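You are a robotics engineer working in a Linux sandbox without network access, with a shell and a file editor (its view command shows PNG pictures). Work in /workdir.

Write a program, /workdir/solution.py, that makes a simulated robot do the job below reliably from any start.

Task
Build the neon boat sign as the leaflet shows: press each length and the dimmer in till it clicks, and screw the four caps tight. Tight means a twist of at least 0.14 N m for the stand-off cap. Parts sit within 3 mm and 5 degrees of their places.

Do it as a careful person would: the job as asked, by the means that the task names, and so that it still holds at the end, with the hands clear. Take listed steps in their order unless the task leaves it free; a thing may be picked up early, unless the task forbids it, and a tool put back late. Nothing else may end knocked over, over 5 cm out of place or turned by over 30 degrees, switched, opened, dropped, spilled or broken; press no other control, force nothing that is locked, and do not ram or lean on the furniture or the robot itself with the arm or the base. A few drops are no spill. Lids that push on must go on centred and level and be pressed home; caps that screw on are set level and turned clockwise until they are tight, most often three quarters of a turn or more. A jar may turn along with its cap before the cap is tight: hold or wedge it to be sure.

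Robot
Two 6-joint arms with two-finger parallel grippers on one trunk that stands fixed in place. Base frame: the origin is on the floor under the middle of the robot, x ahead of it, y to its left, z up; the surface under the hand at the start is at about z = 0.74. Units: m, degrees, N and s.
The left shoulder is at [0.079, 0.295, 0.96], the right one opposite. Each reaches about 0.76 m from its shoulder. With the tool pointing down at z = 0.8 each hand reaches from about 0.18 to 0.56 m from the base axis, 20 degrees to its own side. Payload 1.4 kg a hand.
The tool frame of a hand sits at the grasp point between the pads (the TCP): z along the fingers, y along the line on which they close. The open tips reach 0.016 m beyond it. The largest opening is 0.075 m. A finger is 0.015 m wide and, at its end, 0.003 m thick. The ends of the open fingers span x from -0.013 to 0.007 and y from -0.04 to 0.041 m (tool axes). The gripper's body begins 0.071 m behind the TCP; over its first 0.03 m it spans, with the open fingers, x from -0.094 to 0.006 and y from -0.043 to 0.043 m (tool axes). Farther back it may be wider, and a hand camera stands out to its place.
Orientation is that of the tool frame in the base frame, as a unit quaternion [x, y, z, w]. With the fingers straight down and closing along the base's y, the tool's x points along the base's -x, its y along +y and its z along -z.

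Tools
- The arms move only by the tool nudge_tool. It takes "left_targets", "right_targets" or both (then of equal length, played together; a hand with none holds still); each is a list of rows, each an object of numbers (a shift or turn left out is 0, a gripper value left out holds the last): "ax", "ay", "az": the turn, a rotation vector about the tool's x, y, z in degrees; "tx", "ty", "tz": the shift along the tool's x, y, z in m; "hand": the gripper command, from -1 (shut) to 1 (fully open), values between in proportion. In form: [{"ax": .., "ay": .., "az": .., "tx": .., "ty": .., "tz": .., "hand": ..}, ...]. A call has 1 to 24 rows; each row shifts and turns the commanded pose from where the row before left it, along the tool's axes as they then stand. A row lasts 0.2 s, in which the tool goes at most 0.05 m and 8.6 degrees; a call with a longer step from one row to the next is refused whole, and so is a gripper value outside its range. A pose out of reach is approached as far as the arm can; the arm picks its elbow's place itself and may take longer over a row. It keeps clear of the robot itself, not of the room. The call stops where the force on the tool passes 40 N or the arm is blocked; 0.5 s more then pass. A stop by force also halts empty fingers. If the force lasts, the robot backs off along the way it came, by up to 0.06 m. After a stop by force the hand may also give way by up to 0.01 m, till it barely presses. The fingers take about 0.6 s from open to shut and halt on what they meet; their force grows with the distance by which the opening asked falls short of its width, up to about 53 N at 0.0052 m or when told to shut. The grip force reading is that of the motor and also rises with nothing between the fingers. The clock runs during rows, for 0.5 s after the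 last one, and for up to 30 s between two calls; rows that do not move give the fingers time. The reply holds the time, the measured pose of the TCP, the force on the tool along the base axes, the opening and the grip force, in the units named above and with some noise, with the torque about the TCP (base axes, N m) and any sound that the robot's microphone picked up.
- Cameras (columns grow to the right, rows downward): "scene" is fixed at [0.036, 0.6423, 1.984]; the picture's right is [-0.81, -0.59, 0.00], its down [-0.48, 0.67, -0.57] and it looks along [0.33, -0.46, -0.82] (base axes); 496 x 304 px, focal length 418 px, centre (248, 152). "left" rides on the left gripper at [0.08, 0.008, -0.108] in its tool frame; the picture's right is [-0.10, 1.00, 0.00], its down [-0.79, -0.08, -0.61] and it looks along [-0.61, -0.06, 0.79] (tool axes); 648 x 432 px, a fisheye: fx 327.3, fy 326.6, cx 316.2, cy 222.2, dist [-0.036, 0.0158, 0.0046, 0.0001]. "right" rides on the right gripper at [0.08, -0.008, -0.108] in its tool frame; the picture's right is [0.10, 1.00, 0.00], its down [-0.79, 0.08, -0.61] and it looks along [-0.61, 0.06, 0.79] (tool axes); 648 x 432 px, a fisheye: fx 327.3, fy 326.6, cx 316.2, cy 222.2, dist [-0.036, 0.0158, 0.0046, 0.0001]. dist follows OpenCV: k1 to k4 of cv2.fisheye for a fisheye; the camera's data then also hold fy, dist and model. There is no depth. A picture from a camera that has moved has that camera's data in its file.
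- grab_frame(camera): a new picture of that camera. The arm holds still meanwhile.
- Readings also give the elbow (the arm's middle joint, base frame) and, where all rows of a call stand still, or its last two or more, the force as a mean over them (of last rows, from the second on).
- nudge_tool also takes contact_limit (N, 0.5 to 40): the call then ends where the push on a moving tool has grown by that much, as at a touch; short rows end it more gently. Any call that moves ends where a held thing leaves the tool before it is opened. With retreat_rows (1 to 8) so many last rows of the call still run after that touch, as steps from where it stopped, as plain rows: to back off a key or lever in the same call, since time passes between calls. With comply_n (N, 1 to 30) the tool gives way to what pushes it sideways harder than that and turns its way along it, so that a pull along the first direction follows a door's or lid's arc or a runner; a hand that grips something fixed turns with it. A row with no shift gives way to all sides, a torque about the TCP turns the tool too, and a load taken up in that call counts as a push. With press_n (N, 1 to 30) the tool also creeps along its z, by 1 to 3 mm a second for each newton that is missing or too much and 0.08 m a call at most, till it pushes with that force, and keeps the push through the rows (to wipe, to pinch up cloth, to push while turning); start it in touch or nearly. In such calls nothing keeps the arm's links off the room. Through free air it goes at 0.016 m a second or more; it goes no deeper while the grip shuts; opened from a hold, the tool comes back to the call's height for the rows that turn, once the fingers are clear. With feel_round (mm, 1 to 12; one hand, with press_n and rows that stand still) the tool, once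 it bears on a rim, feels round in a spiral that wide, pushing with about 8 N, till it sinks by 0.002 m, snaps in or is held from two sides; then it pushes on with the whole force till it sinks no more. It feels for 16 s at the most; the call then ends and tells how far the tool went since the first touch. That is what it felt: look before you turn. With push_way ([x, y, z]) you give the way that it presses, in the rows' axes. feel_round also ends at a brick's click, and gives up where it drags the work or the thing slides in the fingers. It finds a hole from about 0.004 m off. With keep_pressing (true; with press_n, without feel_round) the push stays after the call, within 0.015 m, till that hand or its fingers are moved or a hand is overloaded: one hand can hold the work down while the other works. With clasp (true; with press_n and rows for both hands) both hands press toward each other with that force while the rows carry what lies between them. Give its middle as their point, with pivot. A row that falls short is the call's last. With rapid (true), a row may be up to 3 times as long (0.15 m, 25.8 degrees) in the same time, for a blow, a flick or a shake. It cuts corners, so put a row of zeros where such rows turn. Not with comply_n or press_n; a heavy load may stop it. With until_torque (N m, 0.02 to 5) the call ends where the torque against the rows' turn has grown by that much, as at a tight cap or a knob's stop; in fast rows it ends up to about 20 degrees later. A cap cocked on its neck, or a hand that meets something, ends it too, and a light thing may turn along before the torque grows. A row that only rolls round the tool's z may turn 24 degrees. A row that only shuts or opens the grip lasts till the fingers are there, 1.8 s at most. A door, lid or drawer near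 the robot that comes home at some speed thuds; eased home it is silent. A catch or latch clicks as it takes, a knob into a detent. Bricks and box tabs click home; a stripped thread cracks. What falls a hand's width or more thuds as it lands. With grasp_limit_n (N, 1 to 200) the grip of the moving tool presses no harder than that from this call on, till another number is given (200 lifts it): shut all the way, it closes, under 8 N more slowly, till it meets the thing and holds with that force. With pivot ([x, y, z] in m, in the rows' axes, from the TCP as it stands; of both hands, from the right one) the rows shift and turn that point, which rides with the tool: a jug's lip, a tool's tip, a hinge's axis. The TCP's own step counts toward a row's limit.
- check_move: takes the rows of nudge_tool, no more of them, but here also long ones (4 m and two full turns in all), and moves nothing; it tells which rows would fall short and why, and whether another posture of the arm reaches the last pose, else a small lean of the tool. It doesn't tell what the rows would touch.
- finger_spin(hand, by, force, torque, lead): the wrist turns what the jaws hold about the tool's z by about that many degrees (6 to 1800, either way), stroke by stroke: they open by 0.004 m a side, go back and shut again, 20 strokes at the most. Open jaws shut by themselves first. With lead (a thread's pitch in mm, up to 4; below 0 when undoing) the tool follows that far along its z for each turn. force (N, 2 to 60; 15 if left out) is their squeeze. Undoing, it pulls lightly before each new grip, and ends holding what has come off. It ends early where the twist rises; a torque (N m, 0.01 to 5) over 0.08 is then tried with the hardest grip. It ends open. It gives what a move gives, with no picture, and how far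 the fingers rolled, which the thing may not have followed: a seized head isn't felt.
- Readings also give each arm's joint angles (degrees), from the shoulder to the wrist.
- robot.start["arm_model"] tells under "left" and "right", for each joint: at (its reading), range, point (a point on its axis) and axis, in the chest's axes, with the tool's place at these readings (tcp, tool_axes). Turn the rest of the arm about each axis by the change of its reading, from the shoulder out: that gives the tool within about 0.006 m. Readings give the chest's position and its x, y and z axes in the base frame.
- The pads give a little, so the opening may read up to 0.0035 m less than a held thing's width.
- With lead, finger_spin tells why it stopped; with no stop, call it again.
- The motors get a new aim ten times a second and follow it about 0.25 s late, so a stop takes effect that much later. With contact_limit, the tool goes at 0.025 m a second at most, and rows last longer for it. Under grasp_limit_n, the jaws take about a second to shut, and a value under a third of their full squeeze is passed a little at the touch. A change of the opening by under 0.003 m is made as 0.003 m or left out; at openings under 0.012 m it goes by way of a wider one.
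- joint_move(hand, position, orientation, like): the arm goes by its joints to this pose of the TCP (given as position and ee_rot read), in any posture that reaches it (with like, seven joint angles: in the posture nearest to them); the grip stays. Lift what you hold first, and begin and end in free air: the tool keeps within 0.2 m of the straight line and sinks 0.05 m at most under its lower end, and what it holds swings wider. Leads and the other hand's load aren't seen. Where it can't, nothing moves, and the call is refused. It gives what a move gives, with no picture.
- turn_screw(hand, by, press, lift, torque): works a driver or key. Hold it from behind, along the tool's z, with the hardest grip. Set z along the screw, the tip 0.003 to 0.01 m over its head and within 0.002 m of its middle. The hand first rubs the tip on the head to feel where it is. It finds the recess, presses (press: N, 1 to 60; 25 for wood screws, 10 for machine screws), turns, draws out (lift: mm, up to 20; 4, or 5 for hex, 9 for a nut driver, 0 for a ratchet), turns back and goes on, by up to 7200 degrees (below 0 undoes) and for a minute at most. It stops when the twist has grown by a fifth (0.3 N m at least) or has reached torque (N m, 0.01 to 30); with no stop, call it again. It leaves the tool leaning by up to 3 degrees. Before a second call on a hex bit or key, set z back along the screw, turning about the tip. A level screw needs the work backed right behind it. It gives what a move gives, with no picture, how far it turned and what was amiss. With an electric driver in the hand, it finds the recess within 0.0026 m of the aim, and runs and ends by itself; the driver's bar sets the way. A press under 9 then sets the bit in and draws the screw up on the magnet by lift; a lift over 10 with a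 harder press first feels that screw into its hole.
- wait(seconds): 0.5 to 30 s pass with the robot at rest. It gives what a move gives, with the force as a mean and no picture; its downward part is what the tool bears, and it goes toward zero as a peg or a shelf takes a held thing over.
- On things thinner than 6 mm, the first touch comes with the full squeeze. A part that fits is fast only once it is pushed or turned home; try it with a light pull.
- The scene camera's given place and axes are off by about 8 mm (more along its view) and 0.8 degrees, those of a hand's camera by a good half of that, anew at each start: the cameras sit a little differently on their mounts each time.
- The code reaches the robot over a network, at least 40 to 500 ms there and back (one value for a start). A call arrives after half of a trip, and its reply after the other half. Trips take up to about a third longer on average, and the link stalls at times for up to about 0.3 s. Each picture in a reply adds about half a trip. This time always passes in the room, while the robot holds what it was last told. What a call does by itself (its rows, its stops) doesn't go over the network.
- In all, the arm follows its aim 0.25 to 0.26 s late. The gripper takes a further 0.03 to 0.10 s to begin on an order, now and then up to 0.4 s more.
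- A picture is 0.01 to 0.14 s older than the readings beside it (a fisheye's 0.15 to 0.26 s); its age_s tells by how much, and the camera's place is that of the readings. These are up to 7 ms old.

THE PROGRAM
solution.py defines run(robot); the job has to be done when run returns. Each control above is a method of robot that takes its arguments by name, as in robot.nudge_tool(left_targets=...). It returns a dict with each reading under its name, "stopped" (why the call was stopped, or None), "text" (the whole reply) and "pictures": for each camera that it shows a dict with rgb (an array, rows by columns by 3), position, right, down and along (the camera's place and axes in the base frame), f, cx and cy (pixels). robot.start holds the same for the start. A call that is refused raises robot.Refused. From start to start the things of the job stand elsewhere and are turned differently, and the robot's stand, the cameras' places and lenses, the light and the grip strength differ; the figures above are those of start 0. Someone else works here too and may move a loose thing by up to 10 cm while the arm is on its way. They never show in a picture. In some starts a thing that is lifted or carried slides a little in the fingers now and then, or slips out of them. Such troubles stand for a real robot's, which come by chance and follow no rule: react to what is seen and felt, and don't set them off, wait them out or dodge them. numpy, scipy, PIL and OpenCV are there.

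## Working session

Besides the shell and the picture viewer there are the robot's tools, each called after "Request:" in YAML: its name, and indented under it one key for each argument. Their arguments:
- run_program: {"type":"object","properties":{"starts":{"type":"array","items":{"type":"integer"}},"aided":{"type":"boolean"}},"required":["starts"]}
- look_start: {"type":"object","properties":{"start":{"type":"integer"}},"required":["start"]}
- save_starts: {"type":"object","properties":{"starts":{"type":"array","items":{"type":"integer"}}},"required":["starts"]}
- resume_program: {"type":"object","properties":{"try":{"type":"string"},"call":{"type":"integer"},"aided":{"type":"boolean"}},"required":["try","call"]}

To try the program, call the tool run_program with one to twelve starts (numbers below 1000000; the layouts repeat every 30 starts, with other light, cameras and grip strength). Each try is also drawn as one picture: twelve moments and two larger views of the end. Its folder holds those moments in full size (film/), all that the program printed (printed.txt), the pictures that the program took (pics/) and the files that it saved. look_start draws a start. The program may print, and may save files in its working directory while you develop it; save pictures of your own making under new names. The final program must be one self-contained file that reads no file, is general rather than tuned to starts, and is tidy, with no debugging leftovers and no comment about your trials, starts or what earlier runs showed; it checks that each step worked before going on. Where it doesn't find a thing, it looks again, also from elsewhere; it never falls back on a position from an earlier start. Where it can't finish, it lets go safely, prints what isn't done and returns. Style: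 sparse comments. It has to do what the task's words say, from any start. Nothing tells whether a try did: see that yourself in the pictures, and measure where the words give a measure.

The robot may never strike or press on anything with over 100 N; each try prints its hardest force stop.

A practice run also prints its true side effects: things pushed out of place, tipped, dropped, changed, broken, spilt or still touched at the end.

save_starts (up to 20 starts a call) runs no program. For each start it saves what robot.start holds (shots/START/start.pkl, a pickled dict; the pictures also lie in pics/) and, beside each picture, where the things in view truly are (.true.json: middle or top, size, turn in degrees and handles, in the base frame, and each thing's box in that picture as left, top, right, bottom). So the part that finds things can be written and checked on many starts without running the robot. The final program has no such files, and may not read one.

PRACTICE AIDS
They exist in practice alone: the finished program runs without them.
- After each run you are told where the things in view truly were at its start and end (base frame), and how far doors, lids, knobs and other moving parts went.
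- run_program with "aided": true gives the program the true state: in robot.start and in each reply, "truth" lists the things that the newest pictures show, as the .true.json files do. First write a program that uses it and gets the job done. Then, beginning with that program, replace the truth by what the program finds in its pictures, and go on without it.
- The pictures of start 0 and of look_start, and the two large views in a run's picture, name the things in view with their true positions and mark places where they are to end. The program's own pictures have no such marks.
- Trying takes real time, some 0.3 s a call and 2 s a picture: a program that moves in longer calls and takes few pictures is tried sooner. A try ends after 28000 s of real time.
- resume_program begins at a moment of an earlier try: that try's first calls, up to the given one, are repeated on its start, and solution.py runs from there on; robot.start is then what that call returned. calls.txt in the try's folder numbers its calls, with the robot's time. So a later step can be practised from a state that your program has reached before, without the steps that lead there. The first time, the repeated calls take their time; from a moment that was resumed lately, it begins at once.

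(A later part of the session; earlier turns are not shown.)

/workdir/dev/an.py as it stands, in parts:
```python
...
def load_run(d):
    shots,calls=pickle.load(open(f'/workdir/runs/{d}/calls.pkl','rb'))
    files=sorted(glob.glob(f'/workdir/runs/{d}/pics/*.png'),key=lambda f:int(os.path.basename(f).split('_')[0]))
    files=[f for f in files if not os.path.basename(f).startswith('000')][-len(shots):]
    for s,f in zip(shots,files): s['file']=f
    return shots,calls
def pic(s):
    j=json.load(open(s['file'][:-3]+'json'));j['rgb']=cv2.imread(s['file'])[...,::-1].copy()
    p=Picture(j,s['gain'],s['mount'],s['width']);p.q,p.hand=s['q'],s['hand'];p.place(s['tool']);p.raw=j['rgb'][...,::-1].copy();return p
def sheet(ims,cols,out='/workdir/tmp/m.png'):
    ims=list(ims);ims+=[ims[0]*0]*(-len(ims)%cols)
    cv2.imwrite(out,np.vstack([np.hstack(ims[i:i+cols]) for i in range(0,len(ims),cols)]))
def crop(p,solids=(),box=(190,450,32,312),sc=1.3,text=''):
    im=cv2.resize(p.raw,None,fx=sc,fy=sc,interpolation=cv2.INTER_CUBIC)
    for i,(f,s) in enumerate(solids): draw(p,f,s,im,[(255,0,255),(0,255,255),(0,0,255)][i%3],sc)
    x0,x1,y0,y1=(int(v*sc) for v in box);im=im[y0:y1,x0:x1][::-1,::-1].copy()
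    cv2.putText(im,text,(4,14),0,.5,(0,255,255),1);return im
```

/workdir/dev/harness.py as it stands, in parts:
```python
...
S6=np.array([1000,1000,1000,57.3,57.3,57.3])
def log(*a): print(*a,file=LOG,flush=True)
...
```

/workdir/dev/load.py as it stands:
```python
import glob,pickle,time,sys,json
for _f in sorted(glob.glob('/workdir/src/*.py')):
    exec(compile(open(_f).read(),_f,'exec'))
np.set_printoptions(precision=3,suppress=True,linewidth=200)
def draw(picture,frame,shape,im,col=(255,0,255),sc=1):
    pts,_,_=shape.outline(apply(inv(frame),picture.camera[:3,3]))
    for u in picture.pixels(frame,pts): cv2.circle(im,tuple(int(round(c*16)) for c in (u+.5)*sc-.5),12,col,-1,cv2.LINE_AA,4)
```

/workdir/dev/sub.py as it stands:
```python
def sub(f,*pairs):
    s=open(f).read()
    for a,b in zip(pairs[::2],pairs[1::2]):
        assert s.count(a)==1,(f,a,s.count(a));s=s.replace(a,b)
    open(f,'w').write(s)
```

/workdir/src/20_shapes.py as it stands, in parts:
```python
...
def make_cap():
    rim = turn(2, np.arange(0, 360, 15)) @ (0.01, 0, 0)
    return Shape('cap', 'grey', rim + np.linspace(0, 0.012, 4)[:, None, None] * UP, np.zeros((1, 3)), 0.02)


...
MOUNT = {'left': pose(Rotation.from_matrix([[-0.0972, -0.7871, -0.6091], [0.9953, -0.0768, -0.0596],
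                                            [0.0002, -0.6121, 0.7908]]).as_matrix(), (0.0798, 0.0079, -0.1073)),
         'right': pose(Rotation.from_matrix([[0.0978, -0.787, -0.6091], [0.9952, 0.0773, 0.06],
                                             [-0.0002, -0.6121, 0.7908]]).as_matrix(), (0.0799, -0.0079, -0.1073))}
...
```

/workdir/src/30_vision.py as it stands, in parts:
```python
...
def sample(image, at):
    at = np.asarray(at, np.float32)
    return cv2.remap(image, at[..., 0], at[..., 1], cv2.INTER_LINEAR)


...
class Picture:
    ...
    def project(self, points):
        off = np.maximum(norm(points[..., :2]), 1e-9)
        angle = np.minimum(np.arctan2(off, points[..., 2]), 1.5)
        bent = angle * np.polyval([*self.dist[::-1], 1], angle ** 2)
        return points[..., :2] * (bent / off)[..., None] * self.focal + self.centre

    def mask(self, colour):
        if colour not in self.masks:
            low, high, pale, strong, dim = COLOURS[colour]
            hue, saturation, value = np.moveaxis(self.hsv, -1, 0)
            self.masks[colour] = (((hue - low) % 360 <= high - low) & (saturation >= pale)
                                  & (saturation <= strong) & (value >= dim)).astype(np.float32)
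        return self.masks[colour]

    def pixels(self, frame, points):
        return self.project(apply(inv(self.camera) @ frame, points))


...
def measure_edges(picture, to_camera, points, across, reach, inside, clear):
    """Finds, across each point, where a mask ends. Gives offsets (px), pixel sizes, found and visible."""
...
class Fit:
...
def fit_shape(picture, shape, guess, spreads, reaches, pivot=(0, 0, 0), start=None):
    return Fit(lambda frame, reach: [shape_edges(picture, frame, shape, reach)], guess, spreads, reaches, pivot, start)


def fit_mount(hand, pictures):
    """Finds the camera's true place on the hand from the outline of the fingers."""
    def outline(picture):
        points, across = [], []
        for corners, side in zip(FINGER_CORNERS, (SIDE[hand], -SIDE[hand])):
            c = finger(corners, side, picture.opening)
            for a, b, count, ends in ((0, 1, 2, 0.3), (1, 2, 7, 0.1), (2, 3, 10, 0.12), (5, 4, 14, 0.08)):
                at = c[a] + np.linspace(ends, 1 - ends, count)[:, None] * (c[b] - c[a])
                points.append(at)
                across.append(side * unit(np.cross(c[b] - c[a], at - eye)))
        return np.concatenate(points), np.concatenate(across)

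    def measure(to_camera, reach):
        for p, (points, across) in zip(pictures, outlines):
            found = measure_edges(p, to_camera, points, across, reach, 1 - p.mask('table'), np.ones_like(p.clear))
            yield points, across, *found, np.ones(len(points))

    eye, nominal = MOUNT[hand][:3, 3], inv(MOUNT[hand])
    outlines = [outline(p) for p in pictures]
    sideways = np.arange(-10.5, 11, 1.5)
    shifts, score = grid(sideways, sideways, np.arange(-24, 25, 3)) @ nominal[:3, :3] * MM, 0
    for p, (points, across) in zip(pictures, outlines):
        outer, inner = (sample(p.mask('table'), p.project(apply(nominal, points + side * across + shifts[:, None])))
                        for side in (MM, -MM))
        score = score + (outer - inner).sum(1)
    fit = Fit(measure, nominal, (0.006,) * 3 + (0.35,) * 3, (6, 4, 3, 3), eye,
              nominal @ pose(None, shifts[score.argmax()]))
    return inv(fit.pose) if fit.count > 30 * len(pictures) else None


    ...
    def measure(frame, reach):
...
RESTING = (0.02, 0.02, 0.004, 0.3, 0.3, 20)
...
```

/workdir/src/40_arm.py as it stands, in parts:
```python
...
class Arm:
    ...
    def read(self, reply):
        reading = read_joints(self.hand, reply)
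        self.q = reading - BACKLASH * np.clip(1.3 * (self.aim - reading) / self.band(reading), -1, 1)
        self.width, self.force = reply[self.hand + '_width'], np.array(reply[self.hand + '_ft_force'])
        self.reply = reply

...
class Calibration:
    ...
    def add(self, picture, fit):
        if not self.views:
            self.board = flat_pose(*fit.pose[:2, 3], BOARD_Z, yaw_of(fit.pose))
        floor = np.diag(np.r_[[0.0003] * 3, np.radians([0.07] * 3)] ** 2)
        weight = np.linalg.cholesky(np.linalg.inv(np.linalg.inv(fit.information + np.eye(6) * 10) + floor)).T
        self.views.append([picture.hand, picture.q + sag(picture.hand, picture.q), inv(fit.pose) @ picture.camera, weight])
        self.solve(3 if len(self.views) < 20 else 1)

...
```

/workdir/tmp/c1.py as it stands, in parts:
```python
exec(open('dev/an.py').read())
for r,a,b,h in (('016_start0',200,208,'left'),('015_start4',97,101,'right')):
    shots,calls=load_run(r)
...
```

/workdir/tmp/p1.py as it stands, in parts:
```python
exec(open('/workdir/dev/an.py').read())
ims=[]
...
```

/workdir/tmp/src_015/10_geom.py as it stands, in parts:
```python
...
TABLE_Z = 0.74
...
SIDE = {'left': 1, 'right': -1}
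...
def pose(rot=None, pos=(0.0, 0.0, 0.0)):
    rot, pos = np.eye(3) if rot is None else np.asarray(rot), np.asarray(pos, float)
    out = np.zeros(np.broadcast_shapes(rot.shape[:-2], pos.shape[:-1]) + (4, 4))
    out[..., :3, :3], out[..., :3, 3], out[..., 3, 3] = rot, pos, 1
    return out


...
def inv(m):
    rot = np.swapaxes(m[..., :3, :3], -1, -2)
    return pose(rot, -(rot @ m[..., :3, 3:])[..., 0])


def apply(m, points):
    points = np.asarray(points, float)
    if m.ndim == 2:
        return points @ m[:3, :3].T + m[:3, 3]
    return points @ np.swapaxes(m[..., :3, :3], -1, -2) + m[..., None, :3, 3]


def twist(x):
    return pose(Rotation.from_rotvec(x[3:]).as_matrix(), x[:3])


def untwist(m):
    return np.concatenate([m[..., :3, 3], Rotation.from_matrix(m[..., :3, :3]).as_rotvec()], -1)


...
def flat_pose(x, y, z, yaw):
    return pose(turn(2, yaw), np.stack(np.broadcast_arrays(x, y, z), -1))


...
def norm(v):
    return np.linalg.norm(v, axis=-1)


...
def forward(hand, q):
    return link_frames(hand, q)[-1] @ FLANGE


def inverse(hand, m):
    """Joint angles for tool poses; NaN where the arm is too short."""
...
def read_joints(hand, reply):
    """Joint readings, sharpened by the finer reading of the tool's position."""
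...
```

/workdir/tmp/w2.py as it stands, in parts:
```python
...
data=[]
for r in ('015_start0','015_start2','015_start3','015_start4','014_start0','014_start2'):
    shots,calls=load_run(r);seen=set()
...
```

View /workdir/tmp/m.png

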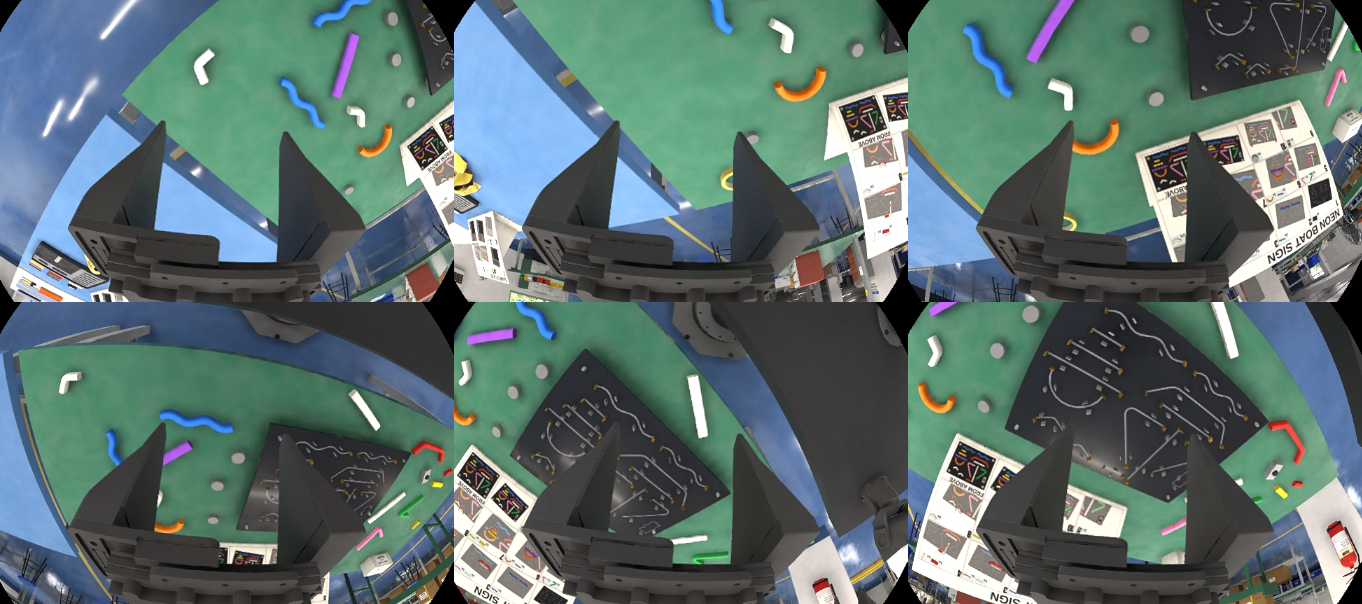

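```bash
cd /workdir; cat dev/sub.py; cat > tmp/t1.py <<'E'
exec(open('/workdir/dev/sub.py').read())
sub('src/30_vision.py',"found = measure_edges(p, to_camera, points, across, reach, 1 - p.mask('table'), np.ones_like(p.clear))","found = measure_edges(p, to_camera, points, across, reach, 1 - backdrop(p), np.ones_like(p.clear))",
"    def measure(to_camera, reach):\n        for p, (points","    def backdrop(picture):\n        return picture.mask('table') + picture.mask('floor') * (picture.hsv[..., 2] > 80)\n\n    def measure(to_camera, reach):\n        for p, (points",
"sample(p.mask('table'), p.project(apply(nominal","sample(backdrop(p), p.project(apply(nominal",
"    return inv(fit.pose) if fit.count > 30 * len(pictures) else None","    log('mount',hand,fit.count,fit.share,np.sqrt(np.diag(fit.covariance))*S6,untwist(fit.pose@MOUNT[hand])*S6) #dbg\n    return inv(fit.pose) if fit.count > 80 else None")
exec(open('/workdir/dev/an.py').read())
for d in ['016_start6','016_start0','016_start2','016_start3','016_start4','015_start0','015_start2']:
    shots,calls=load_run(d)
    for h in SIDE:
        R=[s for s in shots if s['hand']==h][:6]
        old=[s for s in shots if s['hand']==h][-1]['mount']
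        m=fit_mount(h,[pic(s) for s in R]);print('    vs old',untwist(inv(old)@m)*S6)
E
python3 tmp/t1.py
```

```text
def sub(f,*pairs):
    s=open(f).read()
    for a,b in zip(pairs[::2],pairs[1::2]):
        assert s.count(a)==1,(f,a,s.count(a));s=s.replace(a,b)
    open(f,'w').write(s)
mount left 247 0.6237373737373737 [0.22 0.58 0.28 0.13 0.13 0.2 ] [ 0.24  1.21  0.62  0.03 -0.14  0.3 ]
    vs old [-0.36 -0.08  0.15 -0.01  0.13 -0.06]
mount right 241 0.6085858585858586 [0.21 0.55 0.28 0.13 0.13 0.19] [ 0.65 -3.66 -2.26 -0.58  0.29  0.24]
    vs old [-0.65  3.64  2.29  0.58 -0.29 -0.24]
mount left 244 0.6161616161616161 [0.22 0.57 0.29 0.13 0.13 0.19] [ 0.33  1.14  6.54 -0.25 -0.1  -0.09]
    vs old [ 0.05  0.16  0.17  0.08 -0.   -0.02]
mount right 279 0.7045454545454546 [0.18 0.5  0.25 0.11 0.11 0.17] [  1.19  -2.65 -10.74   0.24  -0.41   0.17]
    vs old [-0.27 -0.06  0.05 -0.02  0.11 -0.01]
mount left 217 0.547979797979798 [0.22 0.58 0.3  0.13 0.13 0.19] [-2.26  0.34  5.9   0.23  0.01 -0.38]
    vs old [-0.1  -0.49  0.18 -0.14  0.04  0.15]
mount right 252 0.6363636363636364 [0.21 0.53 0.27 0.12 0.12 0.18] [-3.21 -3.12 -9.51  0.27 -0.06  0.07]
    vs old [-0.11 -0.13  0.1  -0.05  0.04 -0.02]
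mount left 299 0.7550505050505051 [0.19 0.5  0.25 0.12 0.12 0.17] [-0.3  -1.88 -1.82 -0.07 -0.31 -0.18]
    vs old [-0.16 -0.06  0.04 -0.02  0.07  0.  ]
mount right 225 0.5681818181818182 [0.23 0.59 0.28 0.13 0.14 0.2 ] [-0.3  -0.59 -6.9   0.13 -0.11  0.06]
    vs old [-0.23 -0.1  -0.03 -0.05  0.08 -0.03]
mount left 249 0.6287878787878788 [0.2  0.53 0.26 0.12 0.12 0.18] [ 1.65 -3.88 -7.43  0.11  0.06  0.06]
    vs old [-0.02 -0.05  0.01 -0.02  0.01 -0.  ]
mount right 263 0.6641414141414141 [0.2  0.54 0.27 0.12 0.12 0.18] [ 2.73 -3.42 -1.53 -0.08 -0.18  0.15]
    vs old [-0.13  0.02 -0.03  0.    0.05 -0.  ]
mount left 243 0.6136363636363636 [0.22 0.57 0.29 0.13 0.13 0.19] [ 0.33  1.15  6.51 -0.25 -0.09 -0.09]
    vs old [ 0.04  0.17  0.2   0.09  0.   -0.03]
mount right 279 0.7045454545454546 [0.18 0.5  0.24 0.11 0.11 0.17] [  1.23  -2.63 -10.75   0.25  -0.42   0.18]
    vs old [-0.33 -0.05  0.06 -0.01  0.14 -0.02]
mount left 212 0.5353535353535354 [0.22 0.58 0.3  0.14 0.13 0.19] [-2.22  0.37  5.88  0.24 -0.   -0.38]
    vs old [-0.   -0.48 -0.06 -0.2   0.02  0.16]
mount right 248 0.6262626262626263 [0.21 0.55 0.26 0.12 0.12 0.19] [-3.22 -3.16 -9.54  0.24 -0.06  0.08]
    vs old [-0.12 -0.13  0.09 -0.05  0.04 -0.02]
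```

```bash
cd /workdir; grep -h "^  #" runs/016_*/log.txt runs/015_*/log.txt | sed 's/#[0-9]* //' | sed -E 's/[0-9]+\.?[0-9]*/N/g' | sort | uniq -c | sort -rn | cut -c1-420
```

```text
      9   nudge_tool: heard: snap
      3   nudge_tool: stopped in row N (left hand): the arm was blocked; the commanded pose is now the measured one
      2   nudge_tool: stopped in row N (right hand): the held thing left the tool; the commanded pose is now the measured one
      2   nudge_tool: stopped in row N (left hand): the held thing left the tool; the commanded pose is now the measured one
      1   nudge_tool: right hand out of reach, approached as far as the arm can: row N (row N: the arm would meet the robot's body; short by N m and N degrees)
      1   nudge_tool: right hand out of reach, approached as far as the arm can: row N (row N: the arm can't take that pose from this posture; short by N m and N degrees)
      1   nudge_tool: left hand out of reach, approached as far as the arm can: row N (row N: the arm can't take that pose from this posture; short by N m and N degrees)
```

```bash
cd /workdir; sed 's/np.float64(\([^)]*\))/\1/g' runs/016_start0/log.txt | grep -n -B14 -A12 "out of reach" | cut -c1-250 | head -70
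```

```text
116-  grip miss [-0.4   0.89 -0.45  0.17  0.68 -0.05]
117-  hold 60 w 7.0 49 0.98 doubt 16 13 [ 0.27 -0.43  0.35  0.18  0.2  -0.21]
118-  hold 61 w 9.7 50 1.00 doubt 19 18 [ 0.63 -0.2  -0.41 -0.22 -0.4   0.49]
119-  board 207 0.87 [ 0.4   0.18  0.12  0.1  -0.05  0.11] sd [0.21 0.1  0.21]
120-  hold 62 w 10.9 49 1.00 doubt 17 17 [ 0.19 -0.29  0.64  0.5   0.42  0.09]
121-  board 202 0.87 [-0.13  0.    0.7   0.03  0.03 -0.05] sd [0.19 0.09 0.21]
122-  hover miss [ 0.74 -0.87  2.91 -0.56  0.19  0.  ] worst 1.1
123-  down miss [ 0.61 -1.09 -2.85 -0.67  0.25  0.02] F [-1.6  1.9  2.4]
124-  hold 63 w 10.9 49 1.00 doubt 16 21 [ 0.21 -0.28  0.68  0.55  0.42  0.13]
125-  board 173 0.81 [-0.08 -0.23 -0.81 -0.09 -0.02 -0.02] sd [0.19 0.08 0.22]
126-  off [-1.19 -1.2  -1.16 -1.17 -0.38 -0.23 -0.35 -0.27  4.79  2.83  4.1   3.1 ] [([0.434, 0.011, 0.78], -90.0, 0)]
127-  #202 nudge_tool: heard: snap
128-    push 12 of 32 slant [0. 0.] F [-1.4  0.8  8.8] lead [ 0.12  3.36  1.74 -0.81 -2.2   0.01] w 10.9 True
129-  PRESSED hull True
130:  #204 nudge_tool: left hand out of reach, approached as far as the arm can: row 1 (row 1: the arm can't take that pose from this posture; short by 0.0 m and 3.0 degrees)
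131-  board 291 0.94 [-1.81  1.87  2.11  0.05 -0.16  0.4 ] sd [0.26 0.14 0.26]
132-  end [([0.435, 0.01, 0.776], -90.0, 0)] 350.8
133-checkpoint c207 call 207 t 350.8
134-  spot 65 deck line 64 0.96 sd 0.5 [45.9, 13.9, 40.3] [-1.49  0.3  -0.85  0.   -0.05  0.29]
135-  FOOT odds 26.4 -101.85606286765194 [([0.458, 0.213, 0.746], -102.0, 90)]
136-MOVE deck line left cost 0.9 roll None from [0.46 0.22] hold [21.08  7.76 28.  ] tilt 0 t 356.5 call 209
137-  spot 66 deck line 67 1.00 sd 0.4 [161.3, 25.0, 43.3] [ 3.14 -0.65 -0.   -0.06  0.04 -0.29]
138-  close 51 0.94 [-0.79  0.43  2.65 -0.06  0.02 -0.13] open 0 z 2.6
139-  touch miss [0.65 1.1  3.92] F [-0.4 -1.3  3. ]
140-  drag miss [  2.58  22.37 -12.94] F [-8.3  3.4  1.2]
141-checkpoint c221 call 221 t 380.7
142-MOVE deck line left cost 0.6 seat None from [0.47 0.21] hold [-8.55  0.   18.5 ] tilt 0 t 380.7 call 221
```

```bash
cd /workdir; cat > tmp/t1.py <<'E'
exec(open('/workdir/dev/an.py').read())
for d,lo,hi,h in (('016_start0',200,212,'left'),):
    shots,calls=load_run(d)
    for c in calls:
        if lo<=c[0]<=hi and c[1]!='grab_frame':
            k=c[2];print(c[0],c[1],{a:(len(b) if isinstance(b,list) and 'targets' in a else np.round(b,3) if a!='hand' else b) for a,b in k.items()},read_joints(h,c[3]),c[3][h+'_ft_force'])
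shots,calls=load_run('016_start3')
for i,c in enumerate(calls):
    if 'out of reach' in c[3]['text']:
        for c in calls[i-3:i+2]:
            k=c[2];h='right'
            if c[1]!='grab_frame': print(c[0],c[1],{a:(len(b) if isinstance(b,list) and 'targets' in a else np.round(b,3) if a!='hand' else b) for a,b in k.items()},read_joints(h,c[3]),c[3][h+'_position'],c[3][h+'_elbow'],[l for l in c[3]['text'].splitlines() if 'reach' in l])
        print()
E
python3 tmp/t1.py
```

```text
200 nudge_tool {'left_targets': 3} [-43.1   58.12 -29.39  60.1   -1.1   46.2 ] [-1.6, 1.9, 2.4]
202 nudge_tool {'left_targets': 3} [-43.25  58.58 -29.2   59.21  -1.68  46.1 ] [-1.4, 0.8, 8.8]
203 joint_move {'hand': 'left', 'position': array([0.41, 0.01, 0.78]), 'like': array([ 42.97,  59.85,   0.  ,  60.73,  60.93,  89.45, -47.05]), 'orientation': array([ 0.71,  0.71, -0.01, -0.01])} [-43.07  58.47 -29.21  59.51  -1.29  46.2 ] [-3.4, 1.2, 2.9]
204 nudge_tool {'left_targets': 1} [-43.09  58.38 -29.23  59.38  -1.4   46.1 ] [-3.3, 2.7, -0.1]
205 nudge_tool {'left_targets': 3} [-42.95  53.35 -23.52  56.3   -1.28  46.2 ] [7.5, -8.5, -0.2]
206 nudge_tool {'left_targets': 6} [-42.95  50.89 -26.08  60.73  -1.32  46.19] [-0.4, 1.4, -3.9]
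208 nudge_tool {'left_targets': 20} [-12.11  34.88  15.46  26.98   8.1  -46.1 ] [0.1, 0.4, 2.9]
210 nudge_tool {'left_targets': 21} [-19.92  35.81  -3.38  54.41  -2.71  65.6 ] [-7.2, 3.6, -0.5]
212 nudge_tool {'left_targets': 6} [-20.89  42.17   3.3   40.81  -2.09  65.5 ] [1.0, 1.5, 2.5]
229 nudge_tool {'left_targets': 5} [-60.51   4.97   5.21  75.44  -0.31  -0.1 ] [0.1916, -0.5347, 0.9957] [0.0812, -0.337, 1.2229] []
230 nudge_tool {'left_targets': 11} [-60.52   4.9    5.24  75.44  -0.31  -0.1 ] [0.1915, -0.5346, 0.996] [0.0812, -0.337, 1.2229] []
231 nudge_tool {'right_targets': 24} [ 80.84  30.32  -9.72  50.27 -17.38  42.11] [0.1532, 0.1429, 0.9189] [0.0839, -0.1491, 1.1879] []
232 nudge_tool {'right_targets': 7} [ 80.3   50.02 -21.5   31.79 -30.5   42.8 ] [0.211, 0.2356, 0.8473] [0.097, -0.0808, 1.1299] ["right hand out of reach, approached as far as the arm can: row 3 (row 3: the arm would meet the robot's body; short by 0.004 m and 1.0 degrees)"]
```

```bash
cd /workdir; grep -n "can't take" runs/01[3-6]_*/log.txt | cut -c1-220; cat > tmp/t1.py <<'E'
exec(open('/workdir/dev/an.py').read())
def trace(d,lo,hi,h):
    shots,calls=load_run(d);aim=None
    for c in calls:
        k=c[2]
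        if c[1]=='joint_move' and k['hand']==h: aim=pose(Rotation.from_quat(k['orientation']).as_matrix(),k['position'])
        elif h+'_targets' in k:
            for r in k[h+'_targets']: aim=aim@twist(np.r_[[r[a] for a in('tx','ty','tz')],np.radians([r[a] for a in('ax','ay','az')])])
        else: continue
        if lo<=c[0]<=hi:
            q=read_joints(h,c[3]);print(c[0],c[1],len(k.get(h+'_targets',[])),'q',q,'lead',inverse(h,aim)-q,'tool',untwist(inv(forward(h,q))@aim)*S6,'t',c[3]['time_s'],'w',c[3][h+'_width'],'reach' in c[3]['text'])
trace('016_start0',199,222,'left')
E
python3 tmp/t1.py
```

```text
runs/015_start4/log.txt:41:  #99 nudge_tool: right hand out of reach, approached as far as the arm can: row 1 (row 1: the arm can't take that pose from this posture; short by 0.0 m and 3.0 degrees)
runs/016_start0/log.txt:130:  #204 nudge_tool: left hand out of reach, approached as far as the arm can: row 1 (row 1: the arm can't take that pose from this posture; short by 0.0 m and 3.0 degrees)
199 nudge_tool 3 q [-43.07  56.81 -29.43  60.25  -1.19  46.21] lead [ 0.14 -2.74  0.2   0.82  0.77  1.  ] tool [ -0.15   5.18 -21.17  -1.79  -0.61   0.89] t 340.7 w 0.0109 False
200 nudge_tool 3 q [-43.1   58.12 -29.39  60.1   -1.1   46.2 ] lead [0.12 1.73 0.12 0.83 0.55 0.85] tool [ 8.73 -4.42 12.71  1.57  2.24  0.68] t 342.2 w 0.0109 False
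202 nudge_tool 3 q [-43.25  58.58 -29.2   59.21  -1.68  46.1 ] lead [ 0.07  3.27  1.7  -0.76 -2.09  0.01] tool [  9.06 -16.09  31.98   4.48   1.41  -0.26] t 344.4 w 0.0109 False
203 joint_move 0 q [-43.07  58.47 -29.21  59.51  -1.29  46.2 ] lead [ 0.1   1.38 -0.06  1.42  0.74  0.85] tool [ 9.27 -4.48  8.94  1.49  2.42  0.7 ] t 345.5 w 0.0109 False
204 nudge_tool 1 q [-43.09  58.38 -29.23  59.38  -1.4   46.1 ] lead [ 0.12  1.47 -0.04  1.55  0.84  0.94] tool [10.32 -4.76  9.48  1.58  2.66  0.77] t 347.2 w 0.03 True
205 nudge_tool 3 q [-42.95  53.35 -23.52  56.3   -1.28  46.2 ] lead [-0.07  1.61 -5.75  4.94  0.58  0.69] tool [ -3.63   5.59 -11.83   0.19   0.97   0.74] t 348.7 w 0.03 False
206 nudge_tool 6 q [-42.95  50.89 -26.08  60.73  -1.32  46.19] lead [-0.26  2.4  -8.87  7.17  0.47  0.67] tool [ -7.38   6.41 -19.23   0.2    0.81   0.92] t 350.8 w 0.03 False
208 nudge_tool 20 q [-12.11  34.88  15.46  26.98   8.1  -46.1 ] lead [-0.66  1.96 -2.94  3.29  3.02 -0.73] tool [-2.37  2.61  3.33 -3.57 -0.6   0.3 ] t 356.5 w 0.0745 False
210 nudge_tool 21 q [-19.92  35.81  -3.38  54.41  -2.71  65.6 ] lead [-1.4   3.98 -6.67  6.44  0.91  0.92] tool [-7.99  0.33 -0.9   3.12  2.35  2.16] t 362.8 w 0.0745 False
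212 nudge_tool 6 q [-20.89  42.17   3.3   40.81  -2.09  65.5 ] lead [-0.96  3.06 -3.48  3.61  2.45  0.88] tool [ 1.35 -1.03  5.91  1.94  3.52  1.8 ] t 365.4 w 0.0105 False
214 nudge_tool 4 q [-20.85  42.27   4.09  34.3   -2.22  65.9 ] lead [-0.84  1.97 -3.75  3.4   1.72  1.22] tool [-3.06  4.36 -0.25  0.87  2.12  2.01] t 367.6 w 0.0 False
215 nudge_tool 11 q [-20.83  43.6    3.03  39.32  -2.21  65.99] lead [-0.71  3.08 -5.32  5.96  1.67  0.92] tool [-0.18  0.51  0.12  2.77  3.    1.54] t 370.7 w 0.0 False
216 nudge_tool 3 q [-20.63  40.36   3.01  39.33  -2.21  65.69] lead [-0.79  0.42 -4.51  5.04  1.64 -0.94] tool [ -4.86   5.94 -14.57   0.23   1.81  -0.18] t 372.1 w 0.0 False
217 nudge_tool 5 q [-20.73  41.33   3.1   39.28  -2.22  67.2 ] lead [-0.55  3.   -3.91  5.45  1.38  1.29] tool [ 3.01 -5.57  4.35  3.71  2.96  1.72] t 374.0 w 0.0 False
218 nudge_tool 5 q [-20.68  42.96   3.34  39.25  -2.29  67.39] lead [-0.5   2.85 -3.57  4.64  1.23  0.9 ] tool [ 2.39 -4.42  4.94  3.19  2.6   1.28] t 375.8 w 0.0 False
219 nudge_tool 8 q [-20.74  50.52  -6.37  42.92  -1.62  65.59] lead [-0.53  3.39 -5.68  6.07  2.   -0.42] tool [ 2.16 -0.58  1.16  2.61  3.38  0.07] t 378.3 w 0.0 False
221 nudge_tool 5 q [-20.57  44.82  -8.19  48.8   -1.59  66.1 ] lead [-0.68  1.2  -6.36  6.66  1.97  0.98] tool [ -2.99   7.4  -18.24   0.62   2.37   1.63] t 380.7 w 0.0 False
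222 nudge_tool 6 q [-16.27  34.1    1.64  51.24  -1.49  84.39] lead [-0.51  0.37 -4.36  6.12  1.87  0.71] tool [  1.39   0.36 -16.84   1.96   2.05   1.2 ] t 383.3 w 0.0745 False
```

```bash
cd /workdir; cat > tmp/t1.py <<'E'
exec(open('/workdir/dev/an.py').read())
def trace(d,lo,hi,h,show=True):
    shots,calls=load_run(d);aim=None;out=[]
    for c in calls:
        k=c[2]
        if c[1]=='joint_move' and k['hand']==h: aim=pose(Rotation.from_quat(k['orientation']).as_matrix(),k['position'])
        elif h+'_targets' in k:
            for r in k[h+'_targets']: aim=aim@twist(np.r_[[r[a] for a in('tx','ty','tz')],np.radians([r[a] for a in('ax','ay','az')])])
        else: continue
        q=read_joints(h,c[3]);t=untwist(inv(forward(h,q))@aim)*S6
        if lo<=c[0]<=hi:
            print(c[0],c[1],len(k.get(h+'_targets',[])),'q',q,'lead',inverse(h,aim)-q,'tool',t,'t',c[3]['time_s'],'w',c[3][h+'_width'],'reach' in c[3]['text'])
        if len(k.get(h+'_targets',[]))==1: out.append((round(norm(t[3:]),1),round(norm(t[:3])),'reach' in c[3]['text'],k[h+'_targets'][0].get('hand',9)>-1))
        if 'reach' in c[3]['text'] or c[3]['stopped']: aim=forward(h,q)
    return out
trace('016_start0',203,212,'left')
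trace('015_start4',96,104,'right')
trace('016_start3',231,240,'right')
for d in ['016_start0','016_start3','016_start4','015_start4','015_start0']:
    print(sorted((float(a),b,c,e) for h in SIDE for a,b,c,e in trace(d,0,0,h))[-8:])
E
python3 tmp/t1.py
```

```text
203 joint_move 0 q [-43.07  58.47 -29.21  59.51  -1.29  46.2 ] lead [ 0.1   1.38 -0.06  1.42  0.74  0.85] tool [ 9.27 -4.48  8.94  1.49  2.42  0.7 ] t 345.5 w 0.0109 False
204 nudge_tool 1 q [-43.09  58.38 -29.23  59.38  -1.4   46.1 ] lead [ 0.12  1.47 -0.04  1.55  0.84  0.94] tool [10.32 -4.76  9.48  1.58  2.66  0.77] t 347.2 w 0.03 True
205 nudge_tool 3 q [-42.95  53.35 -23.52  56.3   -1.28  46.2 ] lead [-0.12 -0.16 -5.11  3.09 -0.19 -0.26] tool [-12.37   9.76 -21.6   -1.42  -1.65  -0.08] t 348.7 w 0.03 False
206 nudge_tool 6 q [-42.95  50.89 -26.08  60.73  -1.32  46.19] lead [-0.25  0.26 -7.57  5.02 -0.29 -0.22] tool [-14.43   9.66 -29.21  -1.43  -1.81   0.09] t 350.8 w 0.03 False
208 nudge_tool 20 q [-12.11  34.88  15.46  26.98   8.1  -46.1 ] lead [-1.    1.05 -1.56  0.97  1.08 -2.32] tool [ 0.93 -6.62  1.42 -0.81 -0.43 -1.29] t 356.5 w 0.0745 False
210 nudge_tool 21 q [-19.92  35.81  -3.38  54.41  -2.71  65.6 ] lead [-1.37  2.04 -4.53  3.76 -0.96  0.1 ] tool [-14.34   0.45  -3.56   1.65  -0.38   1.39] t 362.8 w 0.0745 False
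212 nudge_tool 6 q [-20.89  42.17   3.3   40.81  -2.09  65.5 ] lead [-1.29  1.8  -2.38  1.3   0.64 -0.33] tool [-8.68  1.1   3.65  0.45  0.83  0.94] t 365.4 w 0.0105 False
96 nudge_tool 8 q [ 56.7   55.22 -19.97  47.12  15.6  -58.8 ] lead [-0.33  1.27  1.42 -1.41  1.17  0.62] tool [ 7.24  6.3  14.28 -1.56 -0.38  1.29] t 155.2 w 0.007 False
98 nudge_tool 5 q [ 56.75  56.34 -19.59  45.94  13.72 -56.89] lead [-0.29  2.49  0.81 -1.85 -2.57 -0.23] tool [17.47 -0.83 19.02  0.29  2.92  0.36] t 157.1 w 0.007 False
99 nudge_tool 1 q [ 56.79  56.2  -19.63  45.97  13.9  -56.81] lead [-0.33  2.63  0.85 -1.88 -2.75 -0.32] tool [18.91 -0.87 19.88  0.27  3.15  0.35] t 158.6 w 0.024 True
100 nudge_tool 3 q [ 55.5   53.27 -17.03  45.68  14.   -58.2 ] lead [ 1.08 -2.81 -3.36  4.28  0.35  0.6 ] tool [-22.92  -1.74 -31.2    1.05  -1.28  -0.9 ] t 159.9 w 0.024 False
101 nudge_tool 6 q [ 55.73  50.37 -20.09  50.93  14.01 -57.99] lead [ 1.59 -2.05 -6.43  5.51  0.26  1.95] tool [-31.56  -3.28 -37.2    1.8   -1.82  -0.3 ] t 161.8 w 0.024 False
103 nudge_tool 24 q [-59.22  11.31   4.31  72.8    0.09  -0.4 ] lead [-0.2  -3.9  -1.09  5.47 -1.05  1.14] tool [ 19.34  -2.91 -25.79   1.06   0.48   1.33] t 167.6 w 0.024 False
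104 nudge_tool 2 q [-59.75  10.84   4.68  72.94  -0.13   0.09] lead [-0.24 -3.67 -1.33  5.46 -0.94  0.97] tool [ 18.24  -3.17 -25.49   0.95   0.45   1.2 ] t 168.7 w 0.024 False
231 nudge_tool 24 q [ 80.84  30.32  -9.72  50.27 -17.38  42.11] lead [-0.48  1.06 -0.98 -1.6  -0.99  0.91] tool [-10.31   3.02   6.17  -0.04  -1.75   1.81] t 386.0 w 0.0745 False
232 nudge_tool 7 q [ 80.3   50.02 -21.5   31.79 -30.5   42.8 ] lead [ 0.06  6.69 -3.7  -8.06 -5.2   0.21] tool [-6.23 14.74 37.7   0.88 -6.65  2.94] t 387.5 w 0.0745 True
234 nudge_tool 1 q [ 80.25  49.99 -21.47  30.74 -31.02  42.79] lead [ 0.06  0.04 -0.03  1.05  0.53  0.01] tool [ 4.32 -1.55 -0.93  0.19  1.03 -0.57] t 389.4 w 0.0745 False
235 nudge_tool 4 q [ 79.93  44.79 -25.52  39.09 -30.89  42.6 ] lead [-0.43 -1.33 -2.38  4.65  1.51 -0.55] tool [ -9.15  -4.84 -15.96  -0.28   1.61  -0.7 ] t 391.0 w 0.0745 False
236 nudge_tool 7 q [ 79.85  44.75 -29.83  46.64 -30.81  42.41] lead [-0.33 -1.34 -3.87  5.08  1.45 -0.75] tool [-14.57  -3.48 -21.89  -0.94   0.89  -0.43] t 393.2 w 0.0745 False
237 nudge_tool 11 q [ 80.59  49.29 -20.61  31.2  -30.9   42.2 ] lead [ 0.12  0.67 -0.84  0.59  0.43  0.42] tool [ 2.66  2.53  1.15 -0.16  0.56  0.12] t 396.7 w 0.0745 False
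239 nudge_tool 1 q [ 80.62  49.34 -20.68  31.14 -31.01  42.19] lead [ 0.09  0.62 -0.76  0.65  0.54  0.43] tool [ 3.03  2.19  1.04 -0.17  0.68  0.1 ] t 398.5 w 0.0745 False
240 nudge_tool 4 q [ 80.19  44.7  -26.38  40.32 -30.8   41.9 ] lead [-0.35 -1.72 -1.77  3.98  1.48 -0.12] tool [ -9.39  -4.09 -17.    -0.59   1.29  -0.11] t 400.1 w 0.0745 False
[(1.5, 11, False, True), (1.6, 9, False, False), (1.7, 14, False, True), (2.0, 11, False, True), (2.2, 12, False, True), (2.8, 17, False, False), (3.2, 15, True, True), (4.4, 19, False, False)]
[(1.5, 12, False, False), (1.5, 16, False, False), (1.5, 17, False, True), (1.6, 17, False, False), (1.7, 14, False, True), (1.8, 14, False, False), (2.3, 10, False, True), (3.7, 23, False, False)]
[(1.1, 7, False, False), (1.4, 11, False, False), (1.8, 18, False, False), (1.9, 18, False, True)]
[(1.7, 15, False, False), (1.8, 12, False, True), (2.0, 18, False, True), (2.0, 18, False, True), (2.1, 17, False, False), (2.2, 11, False, True), (2.5, 13, False, True), (3.2, 27, True, True)]
[(2.4, 10, False, False), (2.4, 20, False, True), (2.5, 11, False, False), (2.6, 14, False, False), (2.7, 15, False, True), (2.8, 16, False, True), (2.9, 13, False, False), (4.1, 32, False, False)]
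```

```bash
cd /workdir; sed 's/np.float64(\([^)]*\))/\1/g' runs/016_start2/log.txt | cut -c1-700 | head -12; cat > tmp/t1.py <<'E'
exec(open('/workdir/dev/an.py').read())
shots,calls=load_run('016_start2');p=pic(shots[24])
t=shots[24]['truth'];t=t['things'] if isinstance(t,dict) else t
caps=[x for x in t if 'cap' in x['name']];print(caps)
ims=[]
cap=make_cap()
for c in caps:
    g=flat_pose(*c['centre'][:2],TABLE_Z,0);f=fit_shape(p,cap,g,RESTING,(16,10,6,4,3));print(f.share,f.count,untwist(inv(g)@f.pose)*S6)
    u,v=p.pixels(f.pose,np.zeros(3)).astype(int)
    ims+=[crop(p,[],(u-45,u+45,v-45,v+45),5),crop(p,[(f.pose,cap)],(u-45,u+45,v-45,v+45),5)]
    m=cv2.resize(np.uint8(p.mask('grey')*255)[v-45:v+45,u-45:u+45][::-1,::-1],None,fx=5,fy=5,interpolation=0);ims.append(np.dstack([m]*3))
    print(p.hsv[v-30:v+30:3,u].round(2).tolist())
    break
sheet(ims,3)
E
python3 tmp/t1.py
```

```text
key 0.295
checkpoint survey call 52 t 86.9
[('dimmer', [0.26, 0.456]), ('pennant', [0.335, 0.44]), ('deck line', [0.609, 0.316]), ('long gleam', [0.503, 0.319]), ('short gleam', [0.492, 0.421]), ('jib', [0.419, 0.315]), ('mast', [0.309, 0.25]), ('hull', [0.215, 0.268]), ('mainsail', [0.409, 0.211]), ('gull', [0.305, -0.547]), ('cap', [0.555, -0.37]), ('sun', [0.503, -0.609]), ('cap', [0.489, -0.399]), ('wave', [0.3, -0.429]), ('wave', [0.263, -0.329]), ('horizon', [0.385, -0.351]), ('mast', [0.654, -0.201])]
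MOVE cap right seat 0.643157488749543 [ 0.49 -0.4 ] [ 0.26 -0.2 ] t 86.9 call 52
  spot 24 cap 15 0.50 sd 1.1 [55.7] [-3.81 -0.42  5.1   0.01  0.02 -0.02]
Traceback (most recent call last):
  File "solution.py", line 1801, in run
    try: f(robot)
         ~^^^^^^^
  File "solution.py", line 1857, in run
    cap_trial(job,near,(12,12,12,12,20,30,50))
    ~~~~~~~~~^^^^^^^^^^^^^^^^^^^^^^^^^^^^^^^^^
[]Traceback (most recent call last):
  File "/workdir/tmp/t1.py", line 14, in <module>
    sheet(ims,3)
    ~~~~~^^^^^^^
  File "<string>", line 14, in sheet
IndexError: list index out of range
```

View /workdir/tmp/m.png

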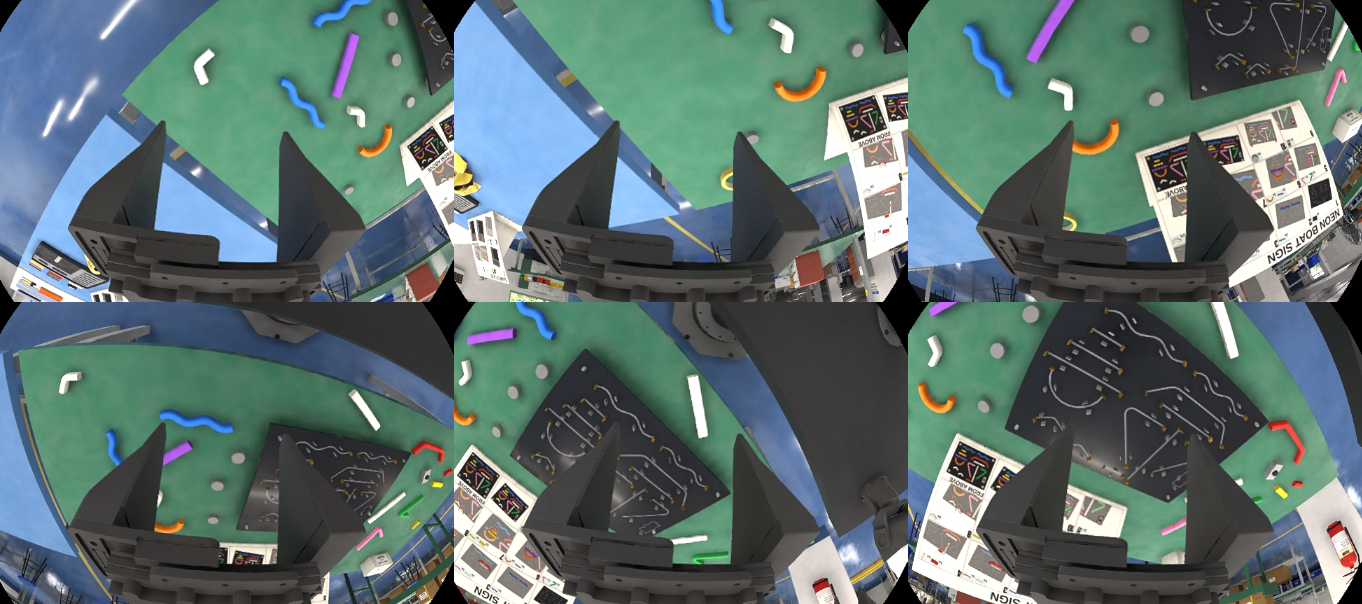

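```bash
cd /workdir; cat > tmp/t1.py <<'E'
exec(open('/workdir/dev/an.py').read())
shots,calls=load_run('016_start2');p=pic(shots[24])
ims=[]
cap=make_cap()
for c in [(.489,-.399)]:
    g=flat_pose(*c,TABLE_Z,0);f=fit_shape(p,cap,g,RESTING,(16,10,6,4,3));print(f.share,f.count,untwist(inv(g)@f.pose)*S6)
    u,v=p.pixels(f.pose,np.zeros(3)).astype(int)
    ims+=[crop(p,[],(u-45,u+45,v-45,v+45),5),crop(p,[(f.pose,cap)],(u-45,u+45,v-45,v+45),5)]
    m=cv2.resize(np.uint8(p.mask('grey')*255)[v-45:v+45,u-45:u+45][::-1,::-1],None,fx=5,fy=5,interpolation=0);ims.append(np.dstack([m]*3))
    print(np.round(p.rgb[v-30:v+30:3,u]).astype(int).tolist())
sheet(ims,3)
E
python3 tmp/t1.py
```

```text
0.5 15 [-4.19 -0.06  5.72  0.01  0.02  0.46]
[[70, 116, 92], [66, 110, 87], [64, 107, 84], [61, 101, 80], [64, 92, 78], [75, 90, 82], [123, 131, 126], [134, 136, 134], [134, 135, 135], [133, 135, 134], [135, 135, 135], [134, 135, 135], [135, 135, 135], [134, 136, 134], [132, 133, 132], [131, 133, 133], [132, 134, 133], [114, 129, 122], [65, 114, 90], [62, 115, 90]]
```

View /workdir/tmp/m.png

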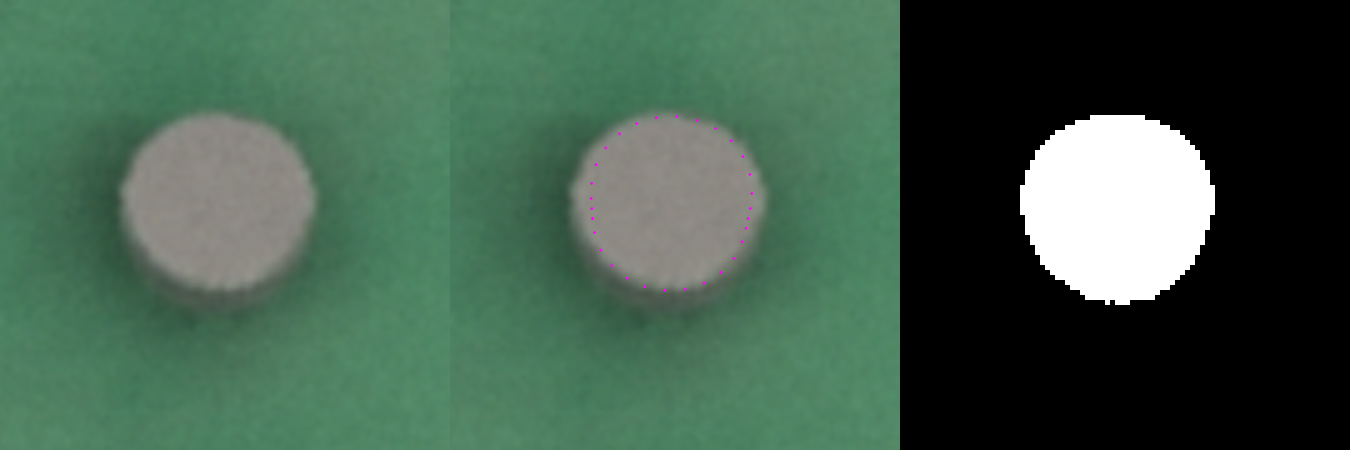

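```bash
cd /workdir; cat > tmp/t1.py <<'E'
exec(open('/workdir/dev/an.py').read())
seen=set()
for d in ['016_start2','016_start0','016_start3','016_start4','015_start0','015_start2','015_start3','015_start4']:
    shots,calls=load_run(d)
    for n,s in enumerate(shots):
        t=s['truth'];t=t['things'] if isinstance(t,dict) else t or []
        for x in t:
            if ('cap' in x['name'] or 'dimmer' in x['name']) and (d,x['name'],tuple(x['centre'])) not in seen: seen.add((d,x['name'],tuple(x['centre'])));print(d,n,x)
E
python3 tmp/t1.py | cut -c1-330
```

```text
016_start2 0 {'name': 'dimmer', 'centre': [0.27, 0.451, 0.75], 'size': [0.026, 0.05, 0.021], 'yaw': -162.0, 'tilt': 0, 'foot_top_z': [0.74, 0.761]}
016_start0 0 {'name': 'dimmer', 'centre': [0.337, 0.258, 0.75], 'size': [0.026, 0.05, 0.021], 'yaw': 63.0, 'tilt': 0, 'foot_top_z': [0.74, 0.761]}
016_start3 0 {'name': 'dimmer', 'centre': [0.36, 0.264, 0.75], 'size': [0.026, 0.05, 0.021], 'yaw': -176.0, 'tilt': 0, 'foot_top_z': [0.74, 0.761]}
016_start3 12 {'name': 'stand-off cap', 'centre': [0.558, -0.481, 0.746], 'size': [0.025, 0.025, 0.013], 'yaw': -132.0, 'tilt': 0, 'foot_top_z': [0.74, 0.753]}
016_start3 12 {'name': 'stand-off cap', 'centre': [0.529, -0.717, 0.746], 'size': [0.025, 0.025, 0.013], 'yaw': 124.0, 'tilt': 0, 'foot_top_z': [0.74, 0.753]}
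016_start4 0 {'name': 'dimmer', 'centre': [0.449, 0.483, 0.75], 'size': [0.026, 0.05, 0.021], 'yaw': -49.0, 'tilt': 0, 'foot_top_z': [0.74, 0.761]}
016_start4 12 {'name': 'stand-off cap', 'centre': [0.581, -0.38, 0.746], 'size': [0.025, 0.025, 0.013], 'yaw': -102.0, 'tilt': 0, 'foot_top_z': [0.74, 0.753]}
016_start4 26 {'name': 'stand-off cap', 'centre': [0.477, -0.425, 0.746], 'size': [0.025, 0.025, 0.013], 'yaw': 180.0, 'tilt': 0, 'foot_top_z': [0.74, 0.753]}
015_start0 0 {'name': 'dimmer', 'centre': [0.337, 0.258, 0.75], 'size': [0.026, 0.05, 0.021], 'yaw': 63.0, 'tilt': 0, 'foot_top_z': [0.74, 0.761]}
015_start2 0 {'name': 'dimmer', 'centre': [0.27, 0.451, 0.75], 'size': [0.026, 0.05, 0.021], 'yaw': -162.0, 'tilt': 0, 'foot_top_z': [0.74, 0.761]}
015_start3 0 {'name': 'dimmer', 'centre': [0.36, 0.264, 0.75], 'size': [0.026, 0.05, 0.021], 'yaw': -176.0, 'tilt': 0, 'foot_top_z': [0.74, 0.761]}
015_start3 12 {'name': 'stand-off cap', 'centre': [0.558, -0.481, 0.746], 'size': [0.025, 0.025, 0.013], 'yaw': -132.0, 'tilt': 0, 'foot_top_z': [0.74, 0.753]}
015_start3 12 {'name': 'stand-off cap', 'centre': [0.529, -0.717, 0.746], 'size': [0.025, 0.025, 0.013], 'yaw': 124.0, 'tilt': 0, 'foot_top_z': [0.74, 0.753]}
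015_start4 0 {'name': 'dimmer', 'centre': [0.449, 0.483, 0.75], 'size': [0.026, 0.05, 0.021], 'yaw': -49.0, 'tilt': 0, 'foot_top_z': [0.74, 0.761]}
015_start4 105 {'name': 'stand-off cap', 'centre': [0.581, -0.38, 0.746], 'size': [0.025, 0.025, 0.013], 'yaw': -102.0, 'tilt': 0, 'foot_top_z': [0.74, 0.753]}
015_start4 116 {'name': 'stand-off cap', 'centre': [0.477, -0.425, 0.746], 'size': [0.025, 0.025, 0.013], 'yaw': 180.0, 'tilt': 0, 'foot_top_z': [0.74, 0.753]}
```

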